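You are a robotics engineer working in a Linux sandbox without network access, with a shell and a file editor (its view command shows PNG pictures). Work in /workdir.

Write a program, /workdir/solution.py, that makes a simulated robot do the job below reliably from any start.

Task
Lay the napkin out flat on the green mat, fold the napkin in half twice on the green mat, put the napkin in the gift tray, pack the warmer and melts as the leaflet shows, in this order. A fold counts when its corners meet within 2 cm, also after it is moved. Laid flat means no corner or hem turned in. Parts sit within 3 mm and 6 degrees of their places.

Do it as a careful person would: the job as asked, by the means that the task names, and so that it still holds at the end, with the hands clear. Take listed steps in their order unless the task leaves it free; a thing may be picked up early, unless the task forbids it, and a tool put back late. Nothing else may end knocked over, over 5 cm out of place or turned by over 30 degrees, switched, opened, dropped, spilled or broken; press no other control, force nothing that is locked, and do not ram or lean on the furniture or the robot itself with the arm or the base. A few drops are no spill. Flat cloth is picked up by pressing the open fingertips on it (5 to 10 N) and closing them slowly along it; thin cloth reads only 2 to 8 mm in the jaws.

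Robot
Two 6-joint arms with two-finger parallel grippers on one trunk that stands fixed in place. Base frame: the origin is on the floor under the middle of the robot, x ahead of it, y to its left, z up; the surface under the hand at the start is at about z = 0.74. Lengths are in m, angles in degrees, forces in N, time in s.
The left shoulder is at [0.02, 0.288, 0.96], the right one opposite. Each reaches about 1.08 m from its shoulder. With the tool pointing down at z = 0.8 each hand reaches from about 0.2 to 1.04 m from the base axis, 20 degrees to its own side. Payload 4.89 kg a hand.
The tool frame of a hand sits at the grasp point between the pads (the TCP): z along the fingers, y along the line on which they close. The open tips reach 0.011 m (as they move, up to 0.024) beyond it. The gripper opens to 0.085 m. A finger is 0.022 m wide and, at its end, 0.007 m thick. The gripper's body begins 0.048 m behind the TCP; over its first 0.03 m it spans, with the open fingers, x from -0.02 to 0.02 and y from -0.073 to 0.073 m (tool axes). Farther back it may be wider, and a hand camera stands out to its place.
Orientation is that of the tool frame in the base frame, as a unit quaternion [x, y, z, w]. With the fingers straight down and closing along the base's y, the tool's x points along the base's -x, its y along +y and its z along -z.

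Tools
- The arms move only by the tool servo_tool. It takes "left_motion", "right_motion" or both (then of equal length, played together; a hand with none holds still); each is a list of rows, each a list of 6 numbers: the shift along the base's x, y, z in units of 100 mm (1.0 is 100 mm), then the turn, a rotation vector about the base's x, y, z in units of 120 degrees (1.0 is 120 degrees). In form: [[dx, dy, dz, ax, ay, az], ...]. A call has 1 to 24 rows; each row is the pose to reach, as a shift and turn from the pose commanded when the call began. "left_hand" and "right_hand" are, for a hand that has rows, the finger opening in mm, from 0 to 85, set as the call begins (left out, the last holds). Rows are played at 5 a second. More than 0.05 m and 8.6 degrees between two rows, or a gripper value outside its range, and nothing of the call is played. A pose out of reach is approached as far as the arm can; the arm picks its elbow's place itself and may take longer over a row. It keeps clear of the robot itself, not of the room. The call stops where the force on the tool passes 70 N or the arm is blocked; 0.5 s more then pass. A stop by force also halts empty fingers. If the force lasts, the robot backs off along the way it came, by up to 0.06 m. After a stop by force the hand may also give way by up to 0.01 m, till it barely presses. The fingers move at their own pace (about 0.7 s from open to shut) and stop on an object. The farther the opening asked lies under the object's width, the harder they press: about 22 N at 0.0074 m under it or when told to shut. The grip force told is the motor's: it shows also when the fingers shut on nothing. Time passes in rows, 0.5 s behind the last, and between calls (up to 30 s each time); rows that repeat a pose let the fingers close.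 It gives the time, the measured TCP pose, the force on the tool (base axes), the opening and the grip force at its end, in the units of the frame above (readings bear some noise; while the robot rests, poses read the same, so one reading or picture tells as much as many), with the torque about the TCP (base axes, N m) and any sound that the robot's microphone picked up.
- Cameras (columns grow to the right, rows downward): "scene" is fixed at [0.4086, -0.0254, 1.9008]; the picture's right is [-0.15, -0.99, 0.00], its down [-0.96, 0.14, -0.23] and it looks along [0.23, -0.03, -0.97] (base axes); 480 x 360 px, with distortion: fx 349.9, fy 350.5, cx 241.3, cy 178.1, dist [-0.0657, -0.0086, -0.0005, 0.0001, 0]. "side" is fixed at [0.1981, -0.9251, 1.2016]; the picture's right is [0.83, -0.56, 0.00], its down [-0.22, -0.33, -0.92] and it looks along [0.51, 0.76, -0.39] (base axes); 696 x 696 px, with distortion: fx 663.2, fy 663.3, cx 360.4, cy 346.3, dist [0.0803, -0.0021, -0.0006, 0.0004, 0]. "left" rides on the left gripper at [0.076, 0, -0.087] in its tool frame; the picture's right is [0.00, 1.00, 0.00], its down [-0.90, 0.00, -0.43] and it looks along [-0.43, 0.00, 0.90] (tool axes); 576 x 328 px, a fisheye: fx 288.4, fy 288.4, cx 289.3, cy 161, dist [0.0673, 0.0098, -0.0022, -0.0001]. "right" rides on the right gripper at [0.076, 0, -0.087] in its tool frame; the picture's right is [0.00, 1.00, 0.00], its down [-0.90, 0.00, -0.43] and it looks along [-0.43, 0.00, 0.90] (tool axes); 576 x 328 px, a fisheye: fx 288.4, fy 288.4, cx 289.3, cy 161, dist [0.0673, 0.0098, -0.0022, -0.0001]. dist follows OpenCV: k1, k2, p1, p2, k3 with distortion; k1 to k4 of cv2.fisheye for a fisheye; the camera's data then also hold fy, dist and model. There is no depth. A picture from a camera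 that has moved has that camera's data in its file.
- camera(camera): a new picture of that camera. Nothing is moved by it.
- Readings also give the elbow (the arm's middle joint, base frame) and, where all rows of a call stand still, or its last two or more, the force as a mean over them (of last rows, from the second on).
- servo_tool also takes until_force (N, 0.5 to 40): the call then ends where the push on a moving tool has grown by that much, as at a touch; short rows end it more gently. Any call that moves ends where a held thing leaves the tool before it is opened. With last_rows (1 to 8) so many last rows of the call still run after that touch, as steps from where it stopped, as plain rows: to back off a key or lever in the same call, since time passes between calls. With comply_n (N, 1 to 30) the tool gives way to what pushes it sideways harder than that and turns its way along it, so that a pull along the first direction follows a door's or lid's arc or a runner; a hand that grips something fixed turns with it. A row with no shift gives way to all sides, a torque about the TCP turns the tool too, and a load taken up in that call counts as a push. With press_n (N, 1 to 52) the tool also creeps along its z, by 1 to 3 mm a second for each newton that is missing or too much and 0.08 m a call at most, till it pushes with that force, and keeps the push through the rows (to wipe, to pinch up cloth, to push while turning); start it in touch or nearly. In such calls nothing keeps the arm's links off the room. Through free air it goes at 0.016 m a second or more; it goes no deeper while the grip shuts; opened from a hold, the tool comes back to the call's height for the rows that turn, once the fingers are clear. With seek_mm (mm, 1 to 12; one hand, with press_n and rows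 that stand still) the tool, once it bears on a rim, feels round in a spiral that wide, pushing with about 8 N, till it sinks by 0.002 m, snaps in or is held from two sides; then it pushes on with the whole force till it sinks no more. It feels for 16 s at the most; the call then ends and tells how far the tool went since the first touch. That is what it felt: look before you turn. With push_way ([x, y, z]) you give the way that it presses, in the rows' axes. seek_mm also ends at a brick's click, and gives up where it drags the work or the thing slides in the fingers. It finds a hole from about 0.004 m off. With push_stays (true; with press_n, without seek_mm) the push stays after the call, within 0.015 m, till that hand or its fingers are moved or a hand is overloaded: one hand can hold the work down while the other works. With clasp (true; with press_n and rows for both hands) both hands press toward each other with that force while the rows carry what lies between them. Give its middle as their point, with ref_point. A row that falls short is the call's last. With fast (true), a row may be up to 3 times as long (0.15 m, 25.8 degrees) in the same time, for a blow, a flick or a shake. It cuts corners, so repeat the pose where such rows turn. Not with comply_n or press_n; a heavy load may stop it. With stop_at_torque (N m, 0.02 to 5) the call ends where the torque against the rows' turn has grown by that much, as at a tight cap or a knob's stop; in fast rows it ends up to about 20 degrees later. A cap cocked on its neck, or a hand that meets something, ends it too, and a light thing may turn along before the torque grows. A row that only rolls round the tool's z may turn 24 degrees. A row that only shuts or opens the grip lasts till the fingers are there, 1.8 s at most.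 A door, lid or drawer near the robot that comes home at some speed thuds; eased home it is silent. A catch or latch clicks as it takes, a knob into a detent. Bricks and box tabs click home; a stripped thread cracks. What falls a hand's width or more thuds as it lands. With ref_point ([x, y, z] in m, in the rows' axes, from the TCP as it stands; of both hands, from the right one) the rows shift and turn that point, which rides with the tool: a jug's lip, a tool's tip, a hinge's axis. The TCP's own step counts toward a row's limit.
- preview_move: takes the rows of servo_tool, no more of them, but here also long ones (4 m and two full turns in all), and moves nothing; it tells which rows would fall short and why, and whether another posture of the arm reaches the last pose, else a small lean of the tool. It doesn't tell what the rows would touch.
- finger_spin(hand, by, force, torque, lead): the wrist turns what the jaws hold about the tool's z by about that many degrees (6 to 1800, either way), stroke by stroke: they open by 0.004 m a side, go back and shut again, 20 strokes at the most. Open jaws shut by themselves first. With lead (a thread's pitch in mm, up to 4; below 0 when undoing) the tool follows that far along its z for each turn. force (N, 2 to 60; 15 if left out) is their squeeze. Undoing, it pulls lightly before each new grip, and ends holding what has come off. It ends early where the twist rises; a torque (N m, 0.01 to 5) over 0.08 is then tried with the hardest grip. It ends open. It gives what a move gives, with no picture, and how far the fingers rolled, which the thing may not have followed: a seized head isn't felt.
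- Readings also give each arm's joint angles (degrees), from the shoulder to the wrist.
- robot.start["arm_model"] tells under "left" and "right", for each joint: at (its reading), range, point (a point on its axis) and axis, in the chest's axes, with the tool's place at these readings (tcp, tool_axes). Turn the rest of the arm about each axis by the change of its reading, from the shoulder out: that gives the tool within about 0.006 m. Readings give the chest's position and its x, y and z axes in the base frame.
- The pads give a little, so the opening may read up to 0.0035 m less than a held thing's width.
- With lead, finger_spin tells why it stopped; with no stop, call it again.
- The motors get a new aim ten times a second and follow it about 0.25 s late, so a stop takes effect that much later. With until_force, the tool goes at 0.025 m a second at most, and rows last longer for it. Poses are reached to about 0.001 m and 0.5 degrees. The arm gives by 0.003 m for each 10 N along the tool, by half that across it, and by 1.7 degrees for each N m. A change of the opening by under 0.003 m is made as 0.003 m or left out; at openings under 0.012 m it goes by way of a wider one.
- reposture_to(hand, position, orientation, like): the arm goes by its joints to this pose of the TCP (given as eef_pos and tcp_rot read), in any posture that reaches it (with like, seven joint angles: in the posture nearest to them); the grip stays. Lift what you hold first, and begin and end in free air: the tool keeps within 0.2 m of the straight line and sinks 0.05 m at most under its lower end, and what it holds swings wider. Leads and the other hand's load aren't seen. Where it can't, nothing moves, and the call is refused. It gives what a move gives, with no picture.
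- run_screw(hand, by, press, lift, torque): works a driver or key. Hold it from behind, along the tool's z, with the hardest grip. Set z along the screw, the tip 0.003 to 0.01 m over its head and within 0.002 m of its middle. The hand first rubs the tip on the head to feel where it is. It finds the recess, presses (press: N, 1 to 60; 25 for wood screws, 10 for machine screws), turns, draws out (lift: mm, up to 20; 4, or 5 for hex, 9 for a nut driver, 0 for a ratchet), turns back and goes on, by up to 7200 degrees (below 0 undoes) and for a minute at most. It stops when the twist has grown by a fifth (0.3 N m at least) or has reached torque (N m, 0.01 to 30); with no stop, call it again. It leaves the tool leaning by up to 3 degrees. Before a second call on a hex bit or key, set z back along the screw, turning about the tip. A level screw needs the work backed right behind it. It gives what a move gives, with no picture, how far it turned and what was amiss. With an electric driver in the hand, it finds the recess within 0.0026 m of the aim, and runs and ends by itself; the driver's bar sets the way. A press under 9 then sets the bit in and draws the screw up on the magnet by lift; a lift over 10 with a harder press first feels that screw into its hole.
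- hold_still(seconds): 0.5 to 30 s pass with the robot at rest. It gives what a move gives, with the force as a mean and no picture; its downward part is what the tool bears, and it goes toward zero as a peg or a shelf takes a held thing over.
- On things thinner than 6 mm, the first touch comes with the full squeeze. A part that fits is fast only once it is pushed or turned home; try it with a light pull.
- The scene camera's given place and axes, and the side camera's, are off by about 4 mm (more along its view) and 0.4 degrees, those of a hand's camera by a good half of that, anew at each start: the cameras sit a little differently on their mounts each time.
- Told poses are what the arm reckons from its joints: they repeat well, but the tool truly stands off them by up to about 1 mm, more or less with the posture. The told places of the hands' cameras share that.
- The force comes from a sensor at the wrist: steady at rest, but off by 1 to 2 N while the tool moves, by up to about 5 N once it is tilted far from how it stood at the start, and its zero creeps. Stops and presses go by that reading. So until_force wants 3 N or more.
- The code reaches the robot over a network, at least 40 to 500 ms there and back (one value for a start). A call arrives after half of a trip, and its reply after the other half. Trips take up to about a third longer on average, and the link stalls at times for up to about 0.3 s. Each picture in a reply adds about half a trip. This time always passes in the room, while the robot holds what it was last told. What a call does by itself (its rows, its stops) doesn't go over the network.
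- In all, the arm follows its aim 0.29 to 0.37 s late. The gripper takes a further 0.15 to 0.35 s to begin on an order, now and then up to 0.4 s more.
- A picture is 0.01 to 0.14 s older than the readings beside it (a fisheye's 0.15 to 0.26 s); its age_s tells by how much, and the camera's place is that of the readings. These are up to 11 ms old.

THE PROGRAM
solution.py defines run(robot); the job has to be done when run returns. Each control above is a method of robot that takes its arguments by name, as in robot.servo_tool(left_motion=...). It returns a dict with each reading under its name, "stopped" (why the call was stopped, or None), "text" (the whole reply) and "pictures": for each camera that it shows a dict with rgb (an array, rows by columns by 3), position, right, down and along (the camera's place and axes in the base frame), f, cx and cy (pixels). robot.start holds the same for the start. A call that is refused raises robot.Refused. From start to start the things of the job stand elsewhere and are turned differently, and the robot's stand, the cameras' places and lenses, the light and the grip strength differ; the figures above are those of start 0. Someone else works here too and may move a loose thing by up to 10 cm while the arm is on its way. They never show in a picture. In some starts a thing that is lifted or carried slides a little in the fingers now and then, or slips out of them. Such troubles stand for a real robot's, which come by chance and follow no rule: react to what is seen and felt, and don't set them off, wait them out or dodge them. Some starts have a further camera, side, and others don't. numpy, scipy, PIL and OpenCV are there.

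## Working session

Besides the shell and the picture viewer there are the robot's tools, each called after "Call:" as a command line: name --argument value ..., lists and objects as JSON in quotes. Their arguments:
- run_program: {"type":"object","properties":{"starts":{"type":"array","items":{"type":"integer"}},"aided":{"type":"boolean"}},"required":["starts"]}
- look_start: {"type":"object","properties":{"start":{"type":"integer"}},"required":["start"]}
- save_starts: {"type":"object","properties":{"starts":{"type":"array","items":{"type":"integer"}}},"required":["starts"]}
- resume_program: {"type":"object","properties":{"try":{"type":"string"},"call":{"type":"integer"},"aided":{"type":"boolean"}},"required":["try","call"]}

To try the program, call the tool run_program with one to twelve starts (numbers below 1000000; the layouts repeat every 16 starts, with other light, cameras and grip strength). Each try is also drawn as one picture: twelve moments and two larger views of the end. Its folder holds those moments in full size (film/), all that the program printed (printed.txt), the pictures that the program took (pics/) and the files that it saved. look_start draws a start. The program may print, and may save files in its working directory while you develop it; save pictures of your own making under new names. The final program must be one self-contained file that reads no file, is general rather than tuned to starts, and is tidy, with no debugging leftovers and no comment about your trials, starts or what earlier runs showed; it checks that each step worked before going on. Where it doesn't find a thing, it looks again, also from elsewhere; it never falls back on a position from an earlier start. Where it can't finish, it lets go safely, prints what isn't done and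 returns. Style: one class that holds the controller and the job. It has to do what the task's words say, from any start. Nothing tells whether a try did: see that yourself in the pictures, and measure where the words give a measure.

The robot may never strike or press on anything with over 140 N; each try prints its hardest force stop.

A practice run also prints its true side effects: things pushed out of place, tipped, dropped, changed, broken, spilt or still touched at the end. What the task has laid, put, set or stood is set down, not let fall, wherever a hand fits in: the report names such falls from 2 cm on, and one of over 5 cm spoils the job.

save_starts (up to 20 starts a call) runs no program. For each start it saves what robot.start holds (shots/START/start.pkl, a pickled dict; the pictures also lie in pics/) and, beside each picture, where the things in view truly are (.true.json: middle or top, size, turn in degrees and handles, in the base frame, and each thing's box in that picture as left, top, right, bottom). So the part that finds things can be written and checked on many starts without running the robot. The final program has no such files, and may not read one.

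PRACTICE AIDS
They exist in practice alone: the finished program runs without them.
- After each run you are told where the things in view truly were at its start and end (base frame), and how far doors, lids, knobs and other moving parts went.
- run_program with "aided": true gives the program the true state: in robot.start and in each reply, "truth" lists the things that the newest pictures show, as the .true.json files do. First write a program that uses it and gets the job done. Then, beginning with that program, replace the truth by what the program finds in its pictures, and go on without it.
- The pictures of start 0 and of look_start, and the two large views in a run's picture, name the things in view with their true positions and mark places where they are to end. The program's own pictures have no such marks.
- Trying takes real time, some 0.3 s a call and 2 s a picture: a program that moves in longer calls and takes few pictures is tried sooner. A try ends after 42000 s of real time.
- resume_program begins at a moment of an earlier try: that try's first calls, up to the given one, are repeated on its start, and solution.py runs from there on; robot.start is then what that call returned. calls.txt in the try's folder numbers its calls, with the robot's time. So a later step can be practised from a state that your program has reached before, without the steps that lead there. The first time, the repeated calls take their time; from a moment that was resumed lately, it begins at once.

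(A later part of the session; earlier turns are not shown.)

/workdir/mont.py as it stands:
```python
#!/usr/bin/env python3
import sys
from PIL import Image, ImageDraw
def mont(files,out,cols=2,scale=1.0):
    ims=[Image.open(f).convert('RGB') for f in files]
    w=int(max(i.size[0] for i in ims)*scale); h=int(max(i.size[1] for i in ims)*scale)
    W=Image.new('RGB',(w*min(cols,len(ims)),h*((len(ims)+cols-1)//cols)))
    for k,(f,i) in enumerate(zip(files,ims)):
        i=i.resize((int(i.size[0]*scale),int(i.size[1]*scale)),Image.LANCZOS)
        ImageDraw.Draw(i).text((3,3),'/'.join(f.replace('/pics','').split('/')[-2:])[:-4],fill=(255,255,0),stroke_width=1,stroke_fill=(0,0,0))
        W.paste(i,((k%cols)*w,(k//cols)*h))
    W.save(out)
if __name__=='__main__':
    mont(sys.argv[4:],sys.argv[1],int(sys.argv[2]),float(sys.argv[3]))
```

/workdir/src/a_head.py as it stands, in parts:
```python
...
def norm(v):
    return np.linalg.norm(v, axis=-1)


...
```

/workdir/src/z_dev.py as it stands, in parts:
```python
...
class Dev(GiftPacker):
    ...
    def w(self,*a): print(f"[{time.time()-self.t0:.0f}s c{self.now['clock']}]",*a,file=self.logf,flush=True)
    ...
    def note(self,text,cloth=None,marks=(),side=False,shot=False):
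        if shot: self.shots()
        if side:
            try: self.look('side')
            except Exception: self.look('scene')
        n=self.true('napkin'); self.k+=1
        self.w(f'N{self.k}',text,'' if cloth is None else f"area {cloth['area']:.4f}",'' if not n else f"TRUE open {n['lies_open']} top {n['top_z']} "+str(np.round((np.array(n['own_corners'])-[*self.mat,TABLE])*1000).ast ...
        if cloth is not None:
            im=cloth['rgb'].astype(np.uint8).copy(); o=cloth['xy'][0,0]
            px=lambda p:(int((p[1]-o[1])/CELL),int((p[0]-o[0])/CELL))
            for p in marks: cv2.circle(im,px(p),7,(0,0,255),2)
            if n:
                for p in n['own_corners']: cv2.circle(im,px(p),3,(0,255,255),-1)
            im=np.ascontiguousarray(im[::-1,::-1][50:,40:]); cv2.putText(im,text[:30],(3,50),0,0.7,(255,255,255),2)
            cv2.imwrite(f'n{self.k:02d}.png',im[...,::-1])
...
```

```bash
cd /workdir && for s in 100 99 93; do echo "== $s"; grep  "\] N\|hem " runs/051_start$s/log.txt | grep -v "ends\|brushed\|opened\|down\|lifted\|swept\|N[0-9]* tip " | sed 's/np.float64//g; s/TRUE open//; s/top 0.[0-9]*//' | cut -c1-190; done; tail -30 runs/051_start93/log.txt | cut -c1-200
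```

```text
== 100
[166s c50.4] N1 SEEN None 2.5 1.5 5.8 4.1 [112 156 148 111] 0.029 area 0.0215  0.18  [[-33, 56, 8], [-12, -37, 1], [-26, 0, 8], [91, 44, 41]]
[544s c76.8] N3 trail L=0.315 area 0.0375  0.31  [[47, 18, 1], [-82, 72, 1], [-10, 57, 5], [225, 119, 21]]
[962s c122.8] N5 trail L=0.388 area 0.0489  0.42  [[-9, 24, 1], [250, 138, 34], [-30, -3, 1], [-152, 19, 25]]
[1450s c163.9] N7 trail L=0.405 area 0.0437  0.39  [[-11, -16, 1], [-154, -14, 1], [-18, 57, 1], [257, 152, 1]]
[1874s c196.0] N8 corner d=0.284 area 0.0637  0.55  [[-140, 48, 2], [68, -137, 1], [-59, -22, 1], [91, 220, 1]]
[2085s c211.8] N9 hang span 0.280   0.12 top 1.091 [[-50, -148, 351], [-21, -132, 37], [-36, 186, 62], [-61, 163, 320]]
[2250s c226.2] N10 SEEN None 0.4 0.3 0.3 0.2 [329 330 321 313] 0.007 area 0.1074  0.95  [[-204, -136, 8], [124, -107, 10], [96, 215, 3], [-227, 191, 1]]
[2250s c226.2] hem 1 [(3.8), (1.5), (4.8), (5.6)]
[2444s c242.9] N11 hang span 0.288   0.11 top 1.084 [[-21, -165, 331], [-9, 151, 344], [-48, 165, 38], [-83, -153, 36]]
[2494s c246.0] N12 abandon   0.17  [[-314, -16, -16], [-321, 150, 248], [-332, 138, -57], [-361, 37, -175]]
[2666s c263.0] N13 SEEN None 5.6 5.6 4.6 5.2 [138 324  59 334] 0.026 area 0.0394  0.38  [[-77, -60, 10], [105, 28, 11], [-142, 43, 19], [-275, 44, -22]]
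[2979s c293.2] N15 trail L=0.312 area 0.0325  0.29  [[-58, -1, 1], [-62, -11, 25], [147, 32, 1], [156, 44, 1]]
[3257s c325.8] N17 trail L=0.342 area 0.0318  0.29  [[232, 122, 12], [243, 126, 38], [-1, -50, 1], [-22, -61, 1]]
[3669s c360.7] N19 trail L=0.305p area 0.0337  0.3  [[-47, 5, 3], [-40, -28, 7], [161, 34, 1], [187, 45, 1]]
[4178s c404.6] N21 trail L=0.329 area 0.0301  0.27  [[240, 117, 1], [257, 124, 18], [-23, -23, 1], [-26, -34, 4]]
[4631s c442.4] N23 trail L=0.309p area 0.0332  0.3  [[-37, -23, 4], [-35, -43, 2], [168, 29, 2], [196, 39, 1]]
[4959s c479.7] N25 trail L=0.330 area 0.0358  0.31  [[242, 121, 4], [245, 134, 24], [-37, -8, 0], [-29, -34, 7]]
[4989s c485.3] N26 abandon   0.32  [[244, 123, 7], [251, 141, 9], [-37, -8, 0], [-29, -34, 7]]
[5005s c492.2] N27 SEEN None 6.0 9.7 8.9 1.3 [ 77 322 101 337] 0.041 area 0.0365  0.32  [[244, 123, 7], [251, 141, 9], [-37, -8, 0], [-29, -34, 7]]
[5217s c515.9] N29 trail L=0.336 area 0.0355  0.29  [[237, 124, 19], [248, 134, 26], [-29, -17, 0], [-29, -46, 5]]
[5474s c550.5] N31 trail L=0.339 area 0.0399  0.34  [[-62, -59, 6], [-61, -63, 7], [142, 33, 1], [152, 54, 0]]
== 99
[151s c46.5] N1 SEEN None 3.2 2.1 1.3 2.7 [ 91 153 134 142] 0.028 area 0.0205  0.17  [[-89, 90, 13], [-62, -8, 1], [-91, 16, 31], [57, 5, 39]]
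[516s c83.1] N3 trail L=0.368 area 0.0500  0.4  [[-129, 14, 12], [-2, -100, 1], [142, 69, 32], [125, 26, 0]]
[846s c116.1] N5 trail L=0.441 area 0.0344  0.3  [[253, 126, 42], [-23, 40, 0], [-180, -38, 1], [-18, -23, 12]]
[1353s c144.3] N6 corner d=0.272 area 0.0617  0.55  [[107, 235, 38], [-121, 73, 1], [12, -166, 14], [-60, -27, 2]]
[1795s c173.9] N7 hang span 0.238   0.12 top 1.107 [[-46, 137, 367], [-51, -140, 335], [-4, -145, 39], [-65, 78, 131]]
[1949s c188.6] N8 SEEN None 1.7 0.3 0.3 0.2 [284 331 325 291] 0.037 area 0.0910  0.8  [[-201, 149, 23], [-208, -130, 1], [122, -167, 2], [92, 159, 1]]
[1949s c188.6] hem 1 [(6.7), (1.4), (1.8), (4.9)]
[2090s c204.2] N9 hang span 0.290   0.11 top 1.085 [[-37, -151, 27], [-11, -153, 341], [-11, 163, 342], [-22, 173, 45]]
[2300s c222.3] N10 SEEN 0 0.3 0.1 0.5 0.3 [327 329 332 334] 0.007 area 0.1109  0.98  [[-179, -182, 1], [153, -166, 4], [149, 164, 6], [-184, 148, 1]]
[2314s c225.4] N11 tips [[157, -168], [150, 168], [-185, 143], [-176, -181]]   0.98  [[-179, -182, 1], [153, -166, 4], [149, 164, 6], [-184, 148, 1]]
[2463s c237.2] N12 hang 0.30679099009688154   0.06  [[-198, 105, 35], [133, 107, 37], [142, 118, 35], [-190, 118, 35]]
[2581s c248.7] N13 SEEN 1 0.7 0.2 0.2 0.1 [158 341 170 341] 0.009 area 0.0576  0.51  [[-197, 44, 6], [138, 44, 2], [142, 50, 10], [-190, 50, 2]]
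[2940s c289.8] N23 stagger short 6 creases 575 longest 187 at [134.  62.]   0.27  [[42, -159, 10], [134, 56, 1], [134, 64, 5], [137, 50, 12]]
[2940s c289.8] N24 SEEN None 0.8 2.0 0.6 0.2 [147 180 166 165] 0.019 area 0.0300  0.27  [[42, -159, 10], [134, 56, 1], [134, 64, 5], [137, 50, 12]]
[3127s c309.3] N26 trail L=0.299p area 0.0312  0.28  [[-40, 7, 1], [-58, 40, 2], [246, 159, 6], [247, 86, 6]]
[3602s c353.4] N28 trail L=0.350 area 0.0313  0.27  [[129, 17, 1], [112, 8, 1], [-61, -81, 7], [-40, -84, 27]]
[3962s c381.4] N30 trail L=0.296p area 0.0327  0.29  [[-7, 46, 1], [-23, 90, 5], [284, 114, 21], [229, 146, 40]]
[4331s c418.1] N32 trail L=0.338 area 0.0340  0.29  [[135, 41, 1], [138, 28, 2], [-54, -64, 1], [-25, -85, 1]]
[4718s c451.1] N34 trail L=0.400p area 0.0359  0.32  [[-130, -59, 3], [48, 26, 1], [280, 115, 19], [-33, 30, 1]]
[5016s c487.6] N36 trail L=0.445 area 0.0364  0.32  [[246, 126, 37], [-13, -27, 9], [-170, -81, 8], [-24, -14, 1]]
[5339s c515.8] N37 corner d=0.294 area 0.0549  0.49  [[107, 220, 33], [-121, 27, 1], [29, -101, 16], [-75, -26, 4]]
[5462s c526.2] N38 hang span 0.272   0.13 top 1.102 [[-40, 146, 362], [-48, -156, 350], [-7, -156, 32], [-32, 49, 94]]
[5611s c545.3] N39 SEEN None 2.0 0.6 0.2 1.8 [326 326 282 308] 0.032 area 0.1005  0.88  [[-192, 182, 9], [-201, -149, 2], [124, -163, 7], [54, 108, 2]]
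[5611s c545.3] hem 1 [(5.9), (1.7), (4.7), (6.2)]
== 93
[182s c57.7] N1 SEEN None 9.6 2.5 5.9 3.7 [163 150 117 172] 0.039 area 0.0240  0.2  [[-44, 78, 1], [-3, -22, 1], [-12, 8, 59], [123, 126, 6]]
[494s c82.1] N3 trail L=0.417 area 0.0494  0.4  [[8, -52, 1], [-171, 4, 1], [36, -69, 1], [249, 128, 15]]
[892s c113.7] N4 corner d=0.271 area 0.0615  0.51  [[-125, 59, 1], [29, -146, 0], [-58, -21, 1], [108, 214, 12]]
[1262s c136.4] N5 hang span 0.277   0.12 top 1.098 [[-42, -164, 344], [-5, -150, 58], [-13, 174, 68], [-42, 152, 340]]
[1546s c159.5] N6 SEEN None 0.6 0.2 0.3 0.2 [327 329 331 308] 0.008 area 0.1073  0.94  [[-205, -149, 1], [125, -127, 6], [102, 204, 1], [-212, 181, 2]]
[1546s c159.5] hem 1 [(4.1), (1.4), (1.7), (3.8)]
[1893s c194.4] N7 hang span 0.274   0.12 top 1.094 [[-8, -147, 346], [-7, 152, 354], [-34, 162, 36], [-67, -158, 50]]
[2131s c218.6] N8 SEEN 0 0.1 0.3 0.2 0.4 [329 329 329 333] 0.007 area 0.1103  0.97  [[150, -159, 1], [155, 171, 10], [-174, 176, 1], [-183, -156, 1]]
[2145s c222.7] N9 tips [[145, -158], [159, 176], [-173, 174], [-182, -151]]   0.97  [[150, -159, 1], [155, 171, 10], [-174, 176, 1], [-183, -156, 1]]
[2417s c243.1] N10 hang 0.3051609289003086   0.06  [[139, 79, 38], [139, 97, 38], [-192, 98, 37], [-195, 81, 37]]
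[2544s c254.7] N11 SEEN 1 0.3 0.2 0.3 0.2 [167 342 165 333] 0.005 area 0.0575  0.5  [[137, 13, 5], [138, 19, 11], [-193, 22, 2], [-196, 19, 1]]
[3100s c311.7] N21 stagger short 6 creases 0 longest 172 at [157.   9.]   0.26  [[155, 6, 3], [157, 13, 4], [160, 9, 11], [154, 8, 12]]
[3100s c311.7] N22 SEEN 2 0.6 0.2 0.1 0.3 [165 167 165 172] 0.006 area 0.0296  0.26  [[155, 6, 3], [157, 13, 4], [160, 9, 11], [154, 8, 12]]
[3553s c345.6] N25 swung 0.0044 0.0061   0.21  [[-186, -13, 3], [-192, -12, 4], [-186, -10, 12], [-190, -25, 9]]
[3636s c349.1] N26 over   0.18  [[-191, -194, 2], [-196, -191, 3], [-189, -187, 6], [-193, -202, 9]]
[3745s c352.1] N27 landed   0.21  [[-193, -264, 22], [-197, -262, 23], [-188, -260, 30], [-191, -275, 29]]
[3824s c357.4] N28 unpleated   0.25  [[-192, -263, 21], [-194, -262, 22], [-185, -259, 28], [-188, -274, 28]]
[3879s c375.0] N29 stagger short 25 creases 0 longest 180 at [-186. -253.]   0.25  [[-192, -263, 21], [-194, -262, 22], [-185, -259, 28], [-188, -274, 28]]
[3891s c378.6] N30 stowed 0.098   0.25  [[-192, -263, 21], [-194, -262, 22], [-185, -259, 28], [-188, -274, 28]]
[3891s c378.6] N31 stagger short 28 creases 0 longest 184 at [-194. -254.]   0.25  [[-192, -263, 21], [-194, -262, 22], [-185, -259, 28], [-188, -274, 28]]
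[4267s c418.2] N32 SEEN None 2.0 2.8 3.4 5.0 [116 258  76 212] 0.028 area 0.0304  0.27  [[-136, -62, 8], [-128, -105, 1], [-82, -34, 1], [-15, -18, 4]]
[4683s c453.1] N34 trail L=0.335 area 0.0389  0.33  [[92, 64, 3], [79, 128, 20], [-77, -20, 1], [-74, -3, 3]]
[5005s c494.0] N36 trail L=0.333 area 0.0314  0.28  [[-1, -27, 5], [-39, -26, 1], [248, 135, 18], [240, 124, 27]]
[5265s c524.8] N38 abandon   0.25  [[-263, -81, -722], [-441, -85, -739], [-359, 53, -736], [-320, 51, -739]]
[5586s c653.2]    servo_tool {'right_motion': 4}  |r [0.488, -0.2904, 1.1002][0.0, -0.0, 0.0] F[0.2, 0.4, 0.0] w0.0853 g0.1
[5589s c654.4]    servo_tool {'right_motion': 1}  |r [0.4881, -0.2902, 1.1002][0.0, 0.0, 0.0] F[0.2, 0.6, -0.3] w0.0853 g0.1
[5591s c654.4]    look right 81
[5598s c657.8]    servo_tool {'right_motion': 9, 'right_hand': 50.0}  |r [0.3655, -0.1124, 0.843][0.0, 0.0, -0.0] F[0.0, 0.2, -0.1] w0.0503 g0.0
[5609s c662.4]    servo_tool {'until_force': 4, 'right_motion': 18}  |r [0.3655, -0.1115, 0.7632][0.0, -0.0, -0.0] F[0.4, 0.3, 0.5] w0.0503 g0.1
[5614s c664.0]    servo_tool {'press_n': 8, 'right_motion': 3}  |r [0.366, -0.1115, 0.7561][0.0, 0.0, 0.0] F[0.4, 0.5, 0.2] w0.0503 g0.0
[5617s c665.7]    servo_tool {'press_n': 8, 'right_motion': 3}  |r [0.3657, -0.1114, 0.7484][0.0, 0.0, 0.0] F[0.3, -0.2, -0.3] w0.0503 g0.0
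[5620s c667.3]    servo_tool {'press_n': 8, 'right_motion': 3}  |r [0.3654, -0.1116, 0.741][0.0, 0.0, 0.0] F[0.5, 0.4, 0.2] w0.0503 g0.2
[5623s c668.9]    servo_tool {'press_n': 8, 'right_motion': 3}  |r [0.3655, -0.1113, 0.7334][0.0, -0.0, -0.0] F[-0.1, 0.4, 0.5] w0.0503 g0.0
[5627s c671.0]    servo_tool {'press_n': 8, 'right_motion': 1, 'right_hand': 0.0}  |r [0.3656, -0.1114, 0.7325][-0.0, 0.0, 0.0] F[0.2, 0.0, -0.1] w0.0 g21.0
[5631s c673.0]    servo_tool {'left_motion': 1, 'left_hand': 36.0, 'right_motion': 1, 'right_hand': 36.0}  |l [0.5276, 0.5203, 1.0003][-0.0, 0.0, -0.0] F[0.7, 0.7, 0.5] w0.0357 g0.1 |r [0.3656, -0.111
[5635s c674.8]    servo_tool {'left_motion': 4, 'right_motion': 4}  |l [0.5276, 0.5201, 1.0002][-0.0, 0.0, -0.0] F[0.5, 0.4, 0.3] w0.0357 g0.1 |r [0.3656, -0.1113, 0.8497][-0.0, 0.0, 0.0] F[0.3, 0.0, 
[5640s c677.5]    servo_tool {'left_motion': 8, 'left_hand': 85.0, 'right_motion': 8, 'right_hand': 85.0}  |l [0.538, 0.2698, 1.1701][0.0, -0.0, 0.0] F[1.2, 0.1, 0.2] w0.0847 g0.1 |r [0.4779, -0.1904,
[5641s c677.5]    look left 82
[5646s c680.6]    servo_tool {'left_motion': 8}  |l [0.528, 0.5208, 0.9999][-0.0, -0.0, 0.0] F[1.3, 0.4, 0.2] w0.0847 g0.0
[5650s c682.4]    servo_tool {'right_motion': 4}  |r [0.4875, -0.2899, 1.1001][-0.0, 0.0, 0.0] F[0.3, 0.7, -0.9] w0.0853 g0.0
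[5652s c683.6]    servo_tool {'right_motion': 1}  |r [0.4876, -0.2897, 1.1002][-0.0, 0.0, 0.0] F[0.6, 0.6, -1.0] w0.0853 g0.0
[5654s c683.6]    look right 83
[5660s c686.9]    servo_tool {'right_motion': 8, 'right_hand': 50.0}  |r [0.3651, -0.1123, 0.8432][0.0, 0.0, -0.0] F[0.3, -0.3, -0.5] w0.0503 g0.1
[5668s c691.5]    servo_tool {'until_force': 4, 'right_motion': 18}  |r [0.3659, -0.1119, 0.7627][-0.0, -0.0, 0.0] F[0.0, 0.3, 0.6] w0.0503 g0.0
[5671s c693.2]    servo_tool {'press_n': 8, 'right_motion': 3}  |r [0.366, -0.1118, 0.7562][-0.0, -0.0, 0.0] F[0.8, -0.1, 0.3] w0.0503 g0.0
[5674s c694.8]    servo_tool {'press_n': 8, 'right_motion': 3}  |r [0.3662, -0.1118, 0.7489][-0.0, -0.0, 0.0] F[0.6, 0.5, -0.1] w0.0503 g0.1
[5677s c696.5]    servo_tool {'press_n': 8, 'right_motion': 3}  |r [0.3657, -0.112, 0.7413][-0.0, -0.0, 0.0] F[0.2, 0.4, -0.1] w0.0503 g0.0
[5680s c698.1]    servo_tool {'press_n': 8, 'right_motion': 3}  |r [0.366, -0.1118, 0.7341][-0.0, -0.0, 0.0] F[0.6, 0.8, 0.0] w0.0503 g0.0
[5685s c700.1]    servo_tool {'press_n': 8, 'right_motion': 1, 'right_hand': 0.0}  |r [0.3659, -0.1118, 0.732][-0.0, -0.0, 0.0] F[0.8, 0.6, 0.6] w0.0 g20.4
[5688s c702.0]    servo_tool {'left_motion': 1, 'left_hand': 36.0, 'right_motion': 1, 'right_hand': 36.0}  |l [0.5281, 0.5205, 0.9999][-0.0, -0.0, 0.0] F[1.2, 0.0, 0.0] w0.036 g0.1 |r [0.3659, -0.1118
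[5692s c703.9]    servo_tool {'left_motion': 4, 'right_motion': 4}  |l [0.528, 0.5203, 0.9999][-0.0, -0.0, 0.0] F[1.0, -0.1, 0.0] w0.036 g0.0 |r [0.3658, -0.1118, 0.85][-0.0, 0.0, 0.0] F[0.2, 0.4, -0.
[5697s c706.6]    servo_tool {'left_motion': 8, 'left_hand': 85.0, 'right_motion': 8, 'right_hand': 85.0}  |l [0.5377, 0.2698, 1.1704][0.0, 0.0, -0.0] F[1.1, 0.4, 0.0] w0.0853 g0.0 |r [0.4787, -0.1902
[5699s c706.6]    look left 84
[5704s c709.8]    servo_tool {'left_motion': 8}  |l [0.5284, 0.5203, 0.9994][0.0, 0.0, -0.0] F[1.0, 0.5, 0.2] w0.0853 g0.0
```

```bash
cd /workdir && for d in runs/051_* runs/050_*; do echo -n "${d: -3}: "; grep  "\] N\|hem " $d/log.txt | grep -o "trail L=[0-9.p]*\|corner d=[0-9.]*\|SEEN [0-9N]\|abandon\|hem [0-9]\|stowed" | sed 's/trail L=0//; s/corner d=0/D/; s/SEEN /S/; s/hem /h/; s/abandon/X/' | tr '\n' ' '; echo; done; ls runs/051_start100/n*.png | head -40 | tr '\n' ' '
```

```text
100: SN .315 .388 .405 D.284 SN h1 X SN .312 .342 .305p .329 .309p .330 X SN .336 .339 
t88: SN .401 D.284 SN h1 X SN .439 D.282 SN h1 S0 S1 S2 stowed SN 
t89: SN .405 D.274 SN h1 SN h1 S0 S1 S2 stowed SN .311 .333 .390p .437 
t90: SN .406 D.255 SN .415 D.296 SN h1 SN h1 X SN .421 D.271 SN h1 S0 S1 
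t91: SN .372 .401 D.302 S0 S1 S2 stowed SN .447 D.298 SN h1 SN h3 X 
t92: SN .334 .421 X SN h3 S0 SN .385p .422 X SN .438 X SN .318 .334 .397p .414 X SN .432 X 
t93: SN .417 D.271 SN h1 S0 S1 S2 stowed SN .335 .333 X 
t94: SN .406 D.268 SN h1 X SN .420 D.270 SN h1 S0 S1 S2 stowed SN 
t95: SN .343 .440 D.305 S0 S1 SN .387p .444 D.299 S0 S1 SN .404p .406 
t96: SN .368 .437 D.277 SN h1 SN h3 S0 S1 SN .394p .427 D.297 SN h3 X 
t97: SN .338 .419 D.297 SN .444 D.296 SN h1 SN h3 X SN h1 S0 S1 S2 stowed 
t99: SN .368 .441 D.272 SN h1 S0 S1 SN .299p .350 .296p .338 .400p .445 D.294 SN h1 
t65: SN .347 .429 D.290 SN h1 X SN .425 D.283 SN h1 SN h3 SN h2 S0 
t66: SN .399 .416 D.270 SN h1 S0 S1 S2 stowed 
t70: SN .309 .433 D.297 S0 S1 S2 stowed 
t71: SN .414 D.270 SN h1 X SN .434 D.262 SN h1 S0 S1 S2 
t72: SN .408 D.289 S0 S1 S2 stowed 
t73: SN .385 .406 D.282 S0 S1 SN .369 .432 D.291 SN h1 
t75: SN .377 .401 D.301 SN h1 S0 S1 S2 stowed 
t77: SN .415 D.282 SN h1 S0 S1 SN X SN .335 .329 .339 .322 X SN .339 
t83: SN .342 .445 D.290 SN h1 S0 S1 S2 stowed 
t85: SN .386 .411 D.282 SN h1 X SN .329 .437 D.273 SN h1 S0 S1 S2 
t86: SN .340 .431 D.300 S0 S1 S2 stowed 
t87: SN .408 D.294 SN h1 S0 S1 S2 stowed 
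runs/051_start100/n01.png runs/051_start100/n02.png runs/051_start100/n03.png runs/051_start100/n04.png runs/051_start100/n05.png runs/051_start100/n06.png runs/051_start100/n07.png runs/051_start100/n08.png runs/051_start100/n10.png runs/051_start100/n13.png runs/051_start100/n14.png runs/051_start100/n15.png runs/051_start100/n16.png runs/051_start100/n17.png runs/051_start100/n18.png runs/051_start100/n19.png runs/051_start100/n20.png runs/051_start100/n21.png runs/051_start100/n22.png runs/051_start100/n23.png runs/051_start100/n24.png runs/051_start100/n25.png runs/051_start100/n27.png runs/051_start100/n28.png runs/051_start100/n29.png runs/051_start100/n30.png runs/051_start100/n31.png runs/051_start100/n32.png 
```

```bash
cd /workdir && python3 mont.py v/dbl.png 5 0.8 runs/051_start100/n{15,17,19,21,23,25,29,31}.png runs/051_start99/n{24,26,28,30,32,34}.png runs/051_start93/n32.png
```

```text
(no output)
```

View /workdir/v/dbl.png

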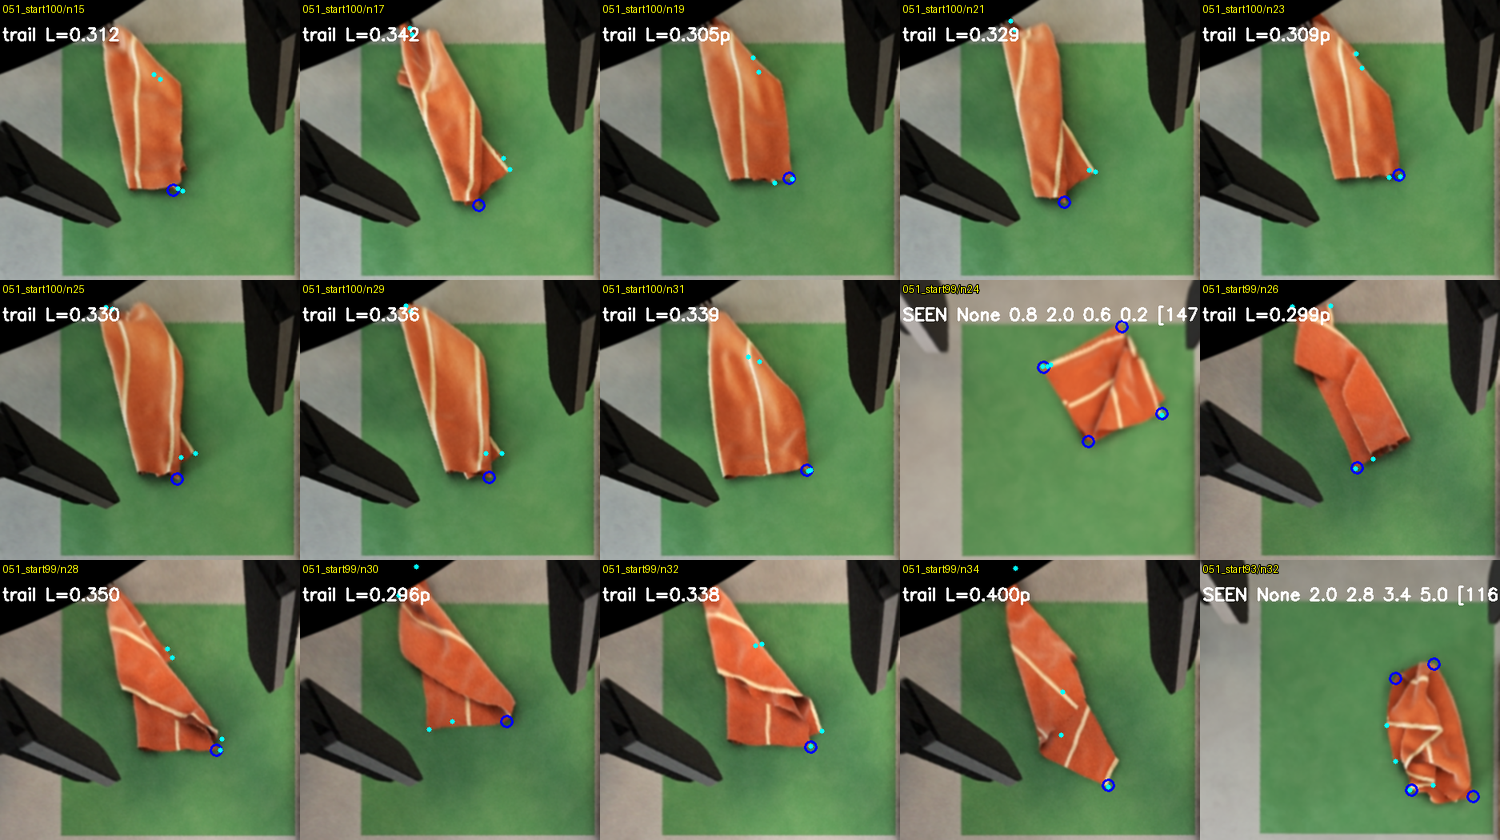

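```bash
cd /workdir && cat > hl.py <<'P'
import sys,re,glob,numpy as np
for r in sys.argv[1:]:
  for d in sorted(glob.glob(f'runs/{r}_*')):
    L=open(d+'/log.txt').read().split('\n')
    for i,l in enumerate(L):
        if '] hem ' in l or 'corner d=' in l:
            out=[]; res=''; shut=False
            for m in L[i+1:i+30]:
                if re.search(r'\] N\d+',m):
                    res=m.split('] ',1)[1].split(' ',1)[1][:15]; break
                q=re.findall(r'\|([lr]) \[([^\]]*)\]\[[^\]]*\] F\[([^\]]*)\] w(\S+) g(\S+)',m)
                if "_hand': 0.0" in m: shut=True; out=[]
                if shut and len(q)==2:
                    P=[np.array(eval(x[1])) for x in q]; F=[np.array(eval(x[2])) for x in q]; u=(P[0]-P[1])[:2]; s=np.linalg.norm(u); u/=s
                    out.append(f"{s*1000:.0f} T{(F[1]-F[0])[:2]@u/2:.1f} w{float(q[0][3])*1e3:.1f}/{float(q[1][3])*1e3:.1f}"+(f" g{q[0][4]}/{q[1][4]}" if not out else '')+(' LOST' if 'STOP' in m else ''))
            print(d[-3:],'hem'+l.split('hem ')[1][0] if 'hem' in l else 'D   ',res.ljust(15),' | '.join(out[:5]))
P
python3 hl.py 050 051 | grep hem
```

```text
t65 hem1 abandon  TRUE o 288 T1.1 w2.0/1.6 g6.8/7.7 | 292 T0.3 w2.0/0.0 LOST
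t65 hem1 hang span 0.297 291 T1.1 w2.0/2.0 g15.7/10.6 | 292 T-0.0 w2.0/2.0 | 297 T2.3 w2.0/2.0
t65 hem3 hang span 0.290 291 T1.9 w2.0/1.6 g39.8/40.3 | 290 T2.8 w2.0/0.8
t65 hem2 hang span 0.285 285 T3.0 w2.0/2.3 g5.5/8.1 | 287 T3.0 w2.0/2.3
t66 hem1 hang span 0.274 274 T2.7 w1.6/2.1 g36.0/8.6 | 275 T1.1 w1.6/2.1
t71 hem1 abandon  TRUE o 287 T0.1 w1.3/1.9 g6.8/7.8 | 294 T0.3 w1.3/1.9 | 300 T-0.1 w0.0/1.9 LOST
t71 hem1 hang span 0.285 286 T4.2 w1.9/1.9 g13.5/10.9 | 285 T4.2 w1.9/1.9
t73 hem1 hang span 0.286 286 T1.2 w2.0/2.0 g16.4/13.4 | 289 T2.4 w2.0/2.0
t75 hem1 hang span 0.297 295 T3.5 w1.9/1.6 g41.5/41.4 | 292 T0.1 w1.9/1.6 | 296 T1.3 w1.9/1.6
t77 hem1 hang span 0.268 268 T4.1 w2.4/2.4 g9.1/8.6
t83 hem1 hang span 0.286 286 T3.0 w2.0/2.0 g11.2/17.1 | 285 T3.4 w2.0/2.0
t85 hem1 abandon  TRUE o 285 T2.0 w1.6/2.1 g1.3/24.8 | 285 T2.2 w1.6/2.1 | 289 T0.0 w0.0/2.1
t85 hem1 hang span 0.297 290 T1.5 w2.9/2.9 g6.2/3.2 | 290 T1.6 w2.9/2.9 | 293 T0.7 w1.6/1.3 | 299 T2.1 w2.3/1.3
t87 hem1 hang span 0.272 270 T5.1 w2.0/2.8 g24.0/5.2
100 hem1 hang span 0.288 288 T5.1 w2.7/1.2 g8.0/7.0 | 291 T1.5 w2.0/0.8
t88 hem1 abandon  TRUE o 266 T0.6 w0.4/0.4 g0.2/32.2 LOST
t88 hem1 hang span 0.285 286 T4.9 w2.4/2.7 g4.9/7.2 | 286 T5.1 w2.4/2.7 | 285 T4.1 w2.4/2.0
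t89 hem1 hang span 0.288 288 T5.2 w2.1/2.8 g15.4/18.1 | 290 T3.2 w2.1/2.4
t89 hem1 hang span 0.292 283 T1.4 w2.1/2.1 g12.1/12.2 | 288 T0.5 w2.1/2.1 | 292 T3.3 w2.1/2.1
t90 hem1 hang span 0.263 262 T3.4 w2.0/2.0 g23.2/38.7
t90 hem1 abandon  TRUE o 289 T3.3 w2.4/1.4 g16.1/12.8 | 255 T0.3 w2.4/0.0 LOST
t90 hem1 hang span 0.282 276 T0.3 w2.0/1.7 g7.2/38.1 | 281 T2.8 w2.0/1.7
t91 hem1 hang span 0.274 274 T3.3 w2.0/2.0 g19.5/19.5 | 272 T3.1 w2.0/1.7
t91 hem3 abandon  TRUE o 289 T1.8 w2.4/1.4 g20.3/19.9 | 236 T0.2 w2.4/0.0 LOST
t92 hem3 hang span 0.261 248 T-0.0 w2.1/2.1 g23.2/7.6 | 254 T0.5 w2.1/2.1 | 259 T4.3 w2.1/2.3
t93 hem1 hang span 0.274 275 T3.8 w2.7/2.7 g5.5/5.8
t94 hem1 abandon  TRUE o 289 T2.9 w1.6/3.6 g7.7/5.4 | 290 T0.6 w0.0/1.6 LOST
t94 hem1 hang span 0.280 281 T2.6 w2.0/2.0 g16.8/5.5
t96 hem1 hang span 0.275 275 T3.7 w2.0/1.6 g43.5/44.0 | 275 T3.6 w1.6/1.6
t96 hem3 hang span 0.268 268 T1.9 w2.0/2.0 g13.4/8.2
t96 hem3 abandon  TRUE o 285 T3.5 w3.1/2.0 g3.8/9.7 | 285 T3.4 w3.1/2.0 | 285 T0.2 w0.0/2.0 LOST
t97 hem1 hang span 0.253 252 T1.7 w2.5/2.5 g9.4/9.4
t97 hem3 abandon  TRUE o 
t97 hem1 hang span 0.297 294 T3.8 w2.2/2.9 g5.8/2.9 | 294 T3.8 w2.2/2.9 | 291 T0.0 w2.2/2.2 | 297 T1.0 w2.2/2.2
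t99 hem1 hang span 0.290 292 T2.2 w2.4/2.0 g6.8/12.4 | 290 T1.8 w2.4/2.0
t99 hem1                 
```

```bash
cd /workdir && cat src/a2_parts.py src/e_parts_vision.py
```

```text
BOARD = 0.752
BLOCK = 0.772          # the top of the tray's socket block
RIM = 0.778
BAY_FLOOR = 0.758
TRAY = np.array([0.317, 0.222])
BAY = -0.047           # from the tray's middle to that of its bay, along x
UP = np.array([0, 0, 1.0, 0, 0, 0])


# profile and rims: circles (radius, height); hue and vivid: see likeness; seat: from the tray's middle;
# mouth: the circle (radius, z) that the part goes into; hold: the fingertips' height on the part.
class Part(namedtuple("Part", "profile rims hue vivid seat mouth hold")):
    radius = property(lambda self: max(self.profile)[0])
    half = property(lambda self: self.profile[-1][1] / 2)


MELT = ([(0.0138, 0.0), (0.0145, 0.001), (0.0145, 0.0178), (0.012, 0.021)], [(0.0145, 0.018)])
PARTS = {
    "tealight": Part([(0.019, 0.0), (0.019, 0.017)], [(0.019, 0.017)], 84, 0.55,
                     (0.105, 0.0548, 0.758), (0.0296, BLOCK), 0.011),
    "warmer": Part([(0.029, 0.0), (0.029, 0.0576)], [(0.029, 0.0576), (0.0244, 0.0576)], 183, 0.2,
                   (0.105, 0.0548, 0.765), (0.0296, BLOCK), 0.03),
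    "dish": Part([(0.024, 0.0), (0.0292, 0.008), (0.0292, 0.021)], [(0.0292, 0.021)], None, 0.0,
                 (0.105, 0.0548, 0.816), (0.0291, 0.8226), 0.009),
    "red melt": Part(*MELT, 1, 0.7, (0.105, 0.0548, 0.826), (0.0292, 0.837), 0.012),
    "purple melt": Part(*MELT, -55, 0.45, (0.1304, -0.0718, 0.765), (0.0157, BLOCK), 0.009),
    "orange melt": Part(*MELT, 59, 0.6, (0.1304, -0.0201, 0.765), (0.0157, BLOCK), 0.009),
    "green melt": Part(*MELT, 132, 0.35, (0.0796, -0.0718, 0.765), (0.0157, BLOCK), 0.009),
    "pink melt": Part(*MELT, -20, 0.3, (0.0796, -0.0201, 0.765), (0.0157, BLOCK), 0.009),
}


def circle(radius, z, x=0.0, y=0.0):
    return np.column_stack([radius * unit(np.arange(0, 360, 7.5)).T + (x, y), np.full(48, z)])


def nudged(pic, error):
    """The picture with its camera shifted and turned a little, in the camera's own axes."""
    axes = np.array([pic["right"], pic["down"], pic["along"]])
    right, down, along = Rotation.from_rotvec(error[3:]).as_matrix() @ axes
    return dict(pic, position=pic["position"] + error[:3] @ axes, right=right, down=down, along=along)


def finger_reach(opening):
    """How far the fingertips stand beyond the TCP."""
    return 0.057 * np.sqrt(1 - (opening / 0.114 - 0.096) ** 2) - 0.0322


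def hand_boxes(opening):
    """Points on boxes, in the tool frame: three round each finger, one round the body, one round the camera."""
    half, tip = opening / 2, finger_reach(opening)
    boxes = [((-x, x), side * (half + np.array(y)), z) for side in (-1, 1) for x, y, z in (
        (0.011, (0.0, 0.008), (-0.03, tip)), (0.016, (0.0, 0.016), (-0.04, tip - 0.02)),
        (0.02, (0.0, 0.032), (-0.06, tip - 0.034)))]
    boxes += [((-0.035, 0.035), (-0.066, 0.066), (-0.1, -0.05)), ((0.05, 0.1), (-0.025, 0.025), (-0.11, -0.07))]
    return [np.stack(np.meshgrid(*(np.linspace(*ends, 3) for ends in box)), -1).reshape(-1, 3) for box in boxes]


def sample(image, pixels):
    pixels = pixels.astype(np.float32)
    return cv2.remap(image, pixels[..., 0], pixels[..., 1], cv2.INTER_LINEAR)


def likeness(part, rgb):
    """From 0 to 1: how well colours suit a part, by their hue and vividness, or by being white."""
    red, yellow = tints(rgb)
    vivid, hue = np.hypot(red, yellow - 0.07), np.degrees(np.arctan2(yellow - 0.07, red))
    if part.hue is None:
        return np.clip((rgb[..., 2] - 120) / 80, 0, 1) * np.clip((0.3 - vivid) / 0.12, 0, 1)
    return np.exp(-0.5 * (wrap(hue - part.hue) / 11) ** 2) * np.clip((vivid - part.vivid) / 0.15, 0, 1)


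class Shape:
    """Circles that bound a solid, and circles that show as edges, to be fitted to pictures.

    A state is the shape's position, its rotation vector and six numbers by which the camera is nudged.
    """

    def __init__(self, solid, rims):
        self.solid = np.concatenate(solid) if solid else None
        self.rims = rims

    @staticmethod
    def pixels(pic, points, state):
        return project(nudged(pic, state[6:]), Rotation.from_rotvec(state[3:6]).apply(points) + state[:3])

    def edges(self, pic, state):
        """The points of the shape that lie on edges in a picture, and the normals of these edges."""
        loops = []
        if self.solid is not None:
            uv = self.pixels(pic, self.solid, state)
            hull = cv2.convexHull(uv.astype(np.float32), returnPoints=False).ravel()
            hull = np.append(hull, hull[0])
            run = np.append(0.0, np.cumsum(norm(np.diff(uv[hull], axis=0))))
            stops = np.linspace(0.0, run[-1], 64, endpoint=False)
            loops.append(np.column_stack([np.interp(stops, run, column) for column in self.solid[hull].T]))
        eye = Rotation.from_rotvec(state[3:6]).inv().apply(pic["position"] - state[:3])
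        loops += [rim for rim in self.rims if eye[2] - rim[0, 2] > 0.2 * norm(eye - rim[0])]
        ways = np.concatenate([np.roll(uv, 1, 0) - np.roll(uv, -1, 0)
                               for uv in (self.pixels(pic, loop, state) for loop in loops)])
        return np.concatenate(loops), ways[:, ::-1] * (1, -1) / np.maximum(norm(ways), 1e-9)[:, None]

    @staticmethod
    def contrast(pic, pixels, normals):
        return norm(sample(pic["lab"], pixels + normals) - sample(pic["lab"], pixels - normals))

    def snap(self, pics, state, within):
        """The level shift of a state that puts the edges on the most contrast."""
        shifts = np.pad(grid((0, 0), within, within, 0.001).reshape(-1, 2), ((0, 0), (0, 1)))
        score = np.zeros(len(shifts))
        for pic in pics:
            points, normals = self.edges(pic, state)
            pixels = project(pic, Rotation.from_rotvec(state[3:6]).apply(points) + state[:3] + shifts[:, None])
            score += (np.sqrt(self.contrast(pic, pixels, normals)) * (sample(pic["free"], pixels) == 255)).sum(1)
        return state + np.pad(shifts[np.argmax(score)], (0, 9))

    def fit(self, pics, state, spread, reaches=(4, 2.5, 1.5)):
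        """The state that suits the pictures best, and the share of its edges that they bear out.

        spread tells how far each number of the state may be off; zero keeps it fixed.
        """
        spread, change = np.pad(spread, (0, 12 - len(spread))), np.zeros(12)
        free = spread > 0
        for reach in reaches:
            found, offered = [], 0
            for pic in pics:
                points, normals = self.edges(pic, state + change)
                steps = np.arange(-reach - 1, reach + 1.01, 0.2)
                lines = self.pixels(pic, points, state + change)[:, None] + steps[:, None] * normals[:, None]
                strength = self.contrast(pic, lines, normals[:, None])
                best = np.argmax(strength * (1 - 0.3 * (steps / steps[-1]) ** 2), 1)
                rows = np.arange(len(best))
                shown = (sample(pic["free"], lines) == 255).all(1)
                good = shown & (strength[rows, best] > 3.0) & (np.abs(steps[best]) < reach + 0.7)
                found.append((pic, points[good], normals[good], lines[rows, best][good]))
                offered += shown.sum()
            if sum(len(entry[1]) for entry in found) < 20:
                return state, 0.0

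            def misses(scaled):
                change[free] = scaled * spread[free]
                off = np.concatenate([((self.pixels(pic, points, state + change) - seen) * normals).sum(1)
                                      for pic, points, normals, seen in found if len(points)])
                return np.append(off / (0.25 + off ** 2) ** 0.25, scaled)

            result = optimize.least_squares(misses, change[free] / spread[free], max_nfev=12)
            off = misses(result.x)[:-free.sum()]
        return state + change, np.exp(-(off / 0.9) ** 4).sum() / offered


def body(part, sunk=0.0):
    """The shape of a part about its middle, without what is sunk into a socket."""
    return Shape([circle(radius, max(z, sunk) - part.half) for radius, z in part.profile],
                 [circle(radius, z - part.half) for radius, z in part.rims])


def sockets(names):
    return Shape([], [circle(*PARTS[name].mouth, *PARTS[name].seat[:2]) for name in names if PARTS[name].mouth[1] == BLOCK])


def state_at(position, turn=(0.0, 0.0, 0.0)):
    return np.concatenate([position, turn, np.zeros(6)])


def axis_of(state):
    return Rotation.from_rotvec(state[3:6]).apply([0.0, 0.0, 1.0])


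def upended(state):
    return state_at(state[:3], (Rotation.from_rotvec(state[3:6]) * Rotation.from_rotvec([np.pi, 0.0, 0.0])).as_rotvec())


def tilt_of(state):
    return np.degrees(np.arccos(np.clip(axis_of(state)[2], -1, 1)))


    # ------------------------------------------------------------------ seeing the tray and the parts

    def on_tray(self, x, y):
        return self.tray[:2] + Rotation.from_rotvec(self.tray[3:6]).apply([x, y, 0.0])[:2]

    def spot_tray(self, pic):
        """The state of the tray: the oblong that is warmer in colour than all around it."""
        cell = 0.002
        xy = grid(self.mat + (-0.06, -0.42), 0.36, 0.4, cell)
        rgb, seen = top_view(pic, xy, RIM)
        red, yellow = tints(cv2.GaussianBlur(rgb, (0, 0), 0.7))
        warmth = np.where(seen, np.clip(red + yellow, 0.0, 0.6) * (red > -0.05), 0.25).astype(np.float32)
        local, best = grid((0, 0), 0.21, 0.21, cell), (0.08, None)
        for yaw in np.arange(-24, 25, 1.5):
            beyond = (np.abs(local @ np.column_stack([unit(yaw), unit(yaw + 90)])) - TRAY / 2).max(-1)
            inside, outside = (beyond > -0.012) & (beyond < 0), (beyond > 0) & (beyond < 0.012)
            score = cv2.filter2D(warmth, -1, np.float32(inside / inside.sum() - outside / outside.sum()))
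            if score.max() > best[0]:
                best = (score.max(), state_at([*xy.reshape(-1, 2)[np.argmax(score)], 0.0], [0, 0, np.radians(yaw)]))
        if best[1] is None:
            return None
        shape = sockets(name for name in PARTS if name not in self.packed)
        state, share = shape.fit([pic], shape.snap([pic], best[1], 0.024), [0.01, 0.01, 0, 0, 0, 0.03])
        return state if share > 0.5 else None

    @staticmethod
    def spot(name, pic, centre, half, z=None, white=False):
        """Where a picture shows a blob like the part, on the level of its middle. None if nowhere."""
        part, cell = PARTS[name]._replace(hue=None) if white else PARTS[name], 0.0015
        radius, z = part.radius, BOARD + part.half if z is None else z
        xy = grid(centre, half[0] + 2 * radius, half[1] + 2 * radius, cell)
        rgb, seen = top_view(pic, xy, z)
        alike = np.float32(likeness(part, cv2.GaussianBlur(rgb, (0, 0), 0.7)) * seen)
        alike = cv2.morphologyEx(alike, cv2.MORPH_CLOSE, disc(0.8 * radius / cell))
        out = norm(grid((0, 0), 2 * radius, 2 * radius, cell)) / radius
        inside, around = out < 1.05, (out > 1.3) & (out < 1.9)
        score = cv2.filter2D(alike, -1, np.float32(inside / inside.sum() - 1.3 * around / around.sum()))
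        score[(np.abs(xy - centre) > half).any(-1)] = 0.0
        if score.max() < 0.22:
            return None
        peak = xy.reshape(-1, 2)[np.argmax(score)]
        return np.append(xy[(score > 0.9 * score.max()) & (norm(xy - peak) < radius)].mean(0), z)

    def stance(self, name, pics, near):
        """How a part stands or lies, from pictures of two places. None if they do not bear it out."""
        part = PARTS[name]
        spots = [self.spot(name, pic, near[:2], (0.06, 0.06), near[2]) for pic in pics]
        coloured = [spot for spot in spots if spot is not None]
        if name == "tealight" and len(coloured) == 1:
            spots = [self.spot(name, pic, coloured[0][:2], (0.02, 0.02), near[2], white=True) if spot is None else spot
                     for spot, pic in zip(spots, pics)]
        if any(spot is None for spot in spots):
            return None
        rays = [(spot - pic["position"]) / norm(spot - pic["position"]) for spot, pic in zip(spots, pics)]
        across = [np.eye(3) - np.outer(ray, ray) for ray in rays]
        middle = np.linalg.solve(sum(across), sum(plane @ spot for plane, spot in zip(across, spots)))
        shape, spread = body(part), [0.01, 0.01, 0.01, 0.3, 0.3]
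        half, fits = part.half, []
        for z in (BOARD + half, middle[2], middle[2] - half):
            fits.append(shape.fit(pics, shape.snap(pics, state_at([*middle[:2], z]), 0.01), spread))
        state, share = max(fits, key=lambda fit: fit[1])
        if share < 0.6 or tilt_of(state) > 6 or abs(state[2] - half - BOARD) > 0.003:
            turns = [np.radians(tilt) * np.append(unit(way), 0.0) for tilt in (40, 90) for way in range(0, 360, 45)]
            fits += [shape.fit(pics, state_at(middle, turn), spread, (6, 4, 2.5, 1.5)) for turn in turns]
            state, share = max(fits, key=lambda fit: fit[1] + 0.04 * (tilt_of(fit[0]) < 8))
        self.fits = fits
        if share < 0.35:
            return None
        ends = (state, upended(state))
        if tilt_of(state) > 60 and name == "tealight":
            return max(ends, key=lambda end: (np.mean(coloured, 0) - end[:3]) @ axis_of(end))
        if tilt_of(state) > 60 and name.endswith("melt"):
            return min(ends, key=partial(self.outline_misfit, name, pics))
        return state

    @staticmethod
    def outline_misfit(name, pics, state):
        """How badly a part's outline in the pictures suits a state, whatever its place and the blur."""
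        part, ways = PARTS[name], unit(np.arange(0, 360, 7.5))
        solid, outlines = body(part).solid, []
        for pic in pics:
            size = norm(np.ptp(Shape.pixels(pic, solid, state), axis=0)) / 2
            offsets = grid((0, 0), size, size, 0.25)
            rgb = sample(np.float32(pic["rgb"]), project(pic, state[:3]) + offsets)
            colour = (rgb @ [[1, 0], [-1, 1], [0, -1]]) @ unit(part.hue) / (rgb.sum(-1) + 60)
            level = 0.3 * np.median(colour[norm(offsets) < size / 2]) + 0.7 * np.median(colour[norm(offsets) > size])
            outlines.append((offsets[largest(colour > level)] @ ways).max(0))
        slack = np.column_stack([*ways, np.ones(ways.shape[1])])

        def misses(turn):
            turned = state_at(state[:3], (Rotation.from_rotvec(turn) * Rotation.from_rotvec(state[3:6])).as_rotvec())
            off = np.array([(Shape.pixels(pic, solid, turned) @ ways).max(0) for pic in pics]).T - np.transpose(outlines)
            return np.append(off - slack @ np.linalg.lstsq(slack, off, rcond=None)[0], 5 * turn)

        return optimize.least_squares(misses, np.zeros(3)).cost
```

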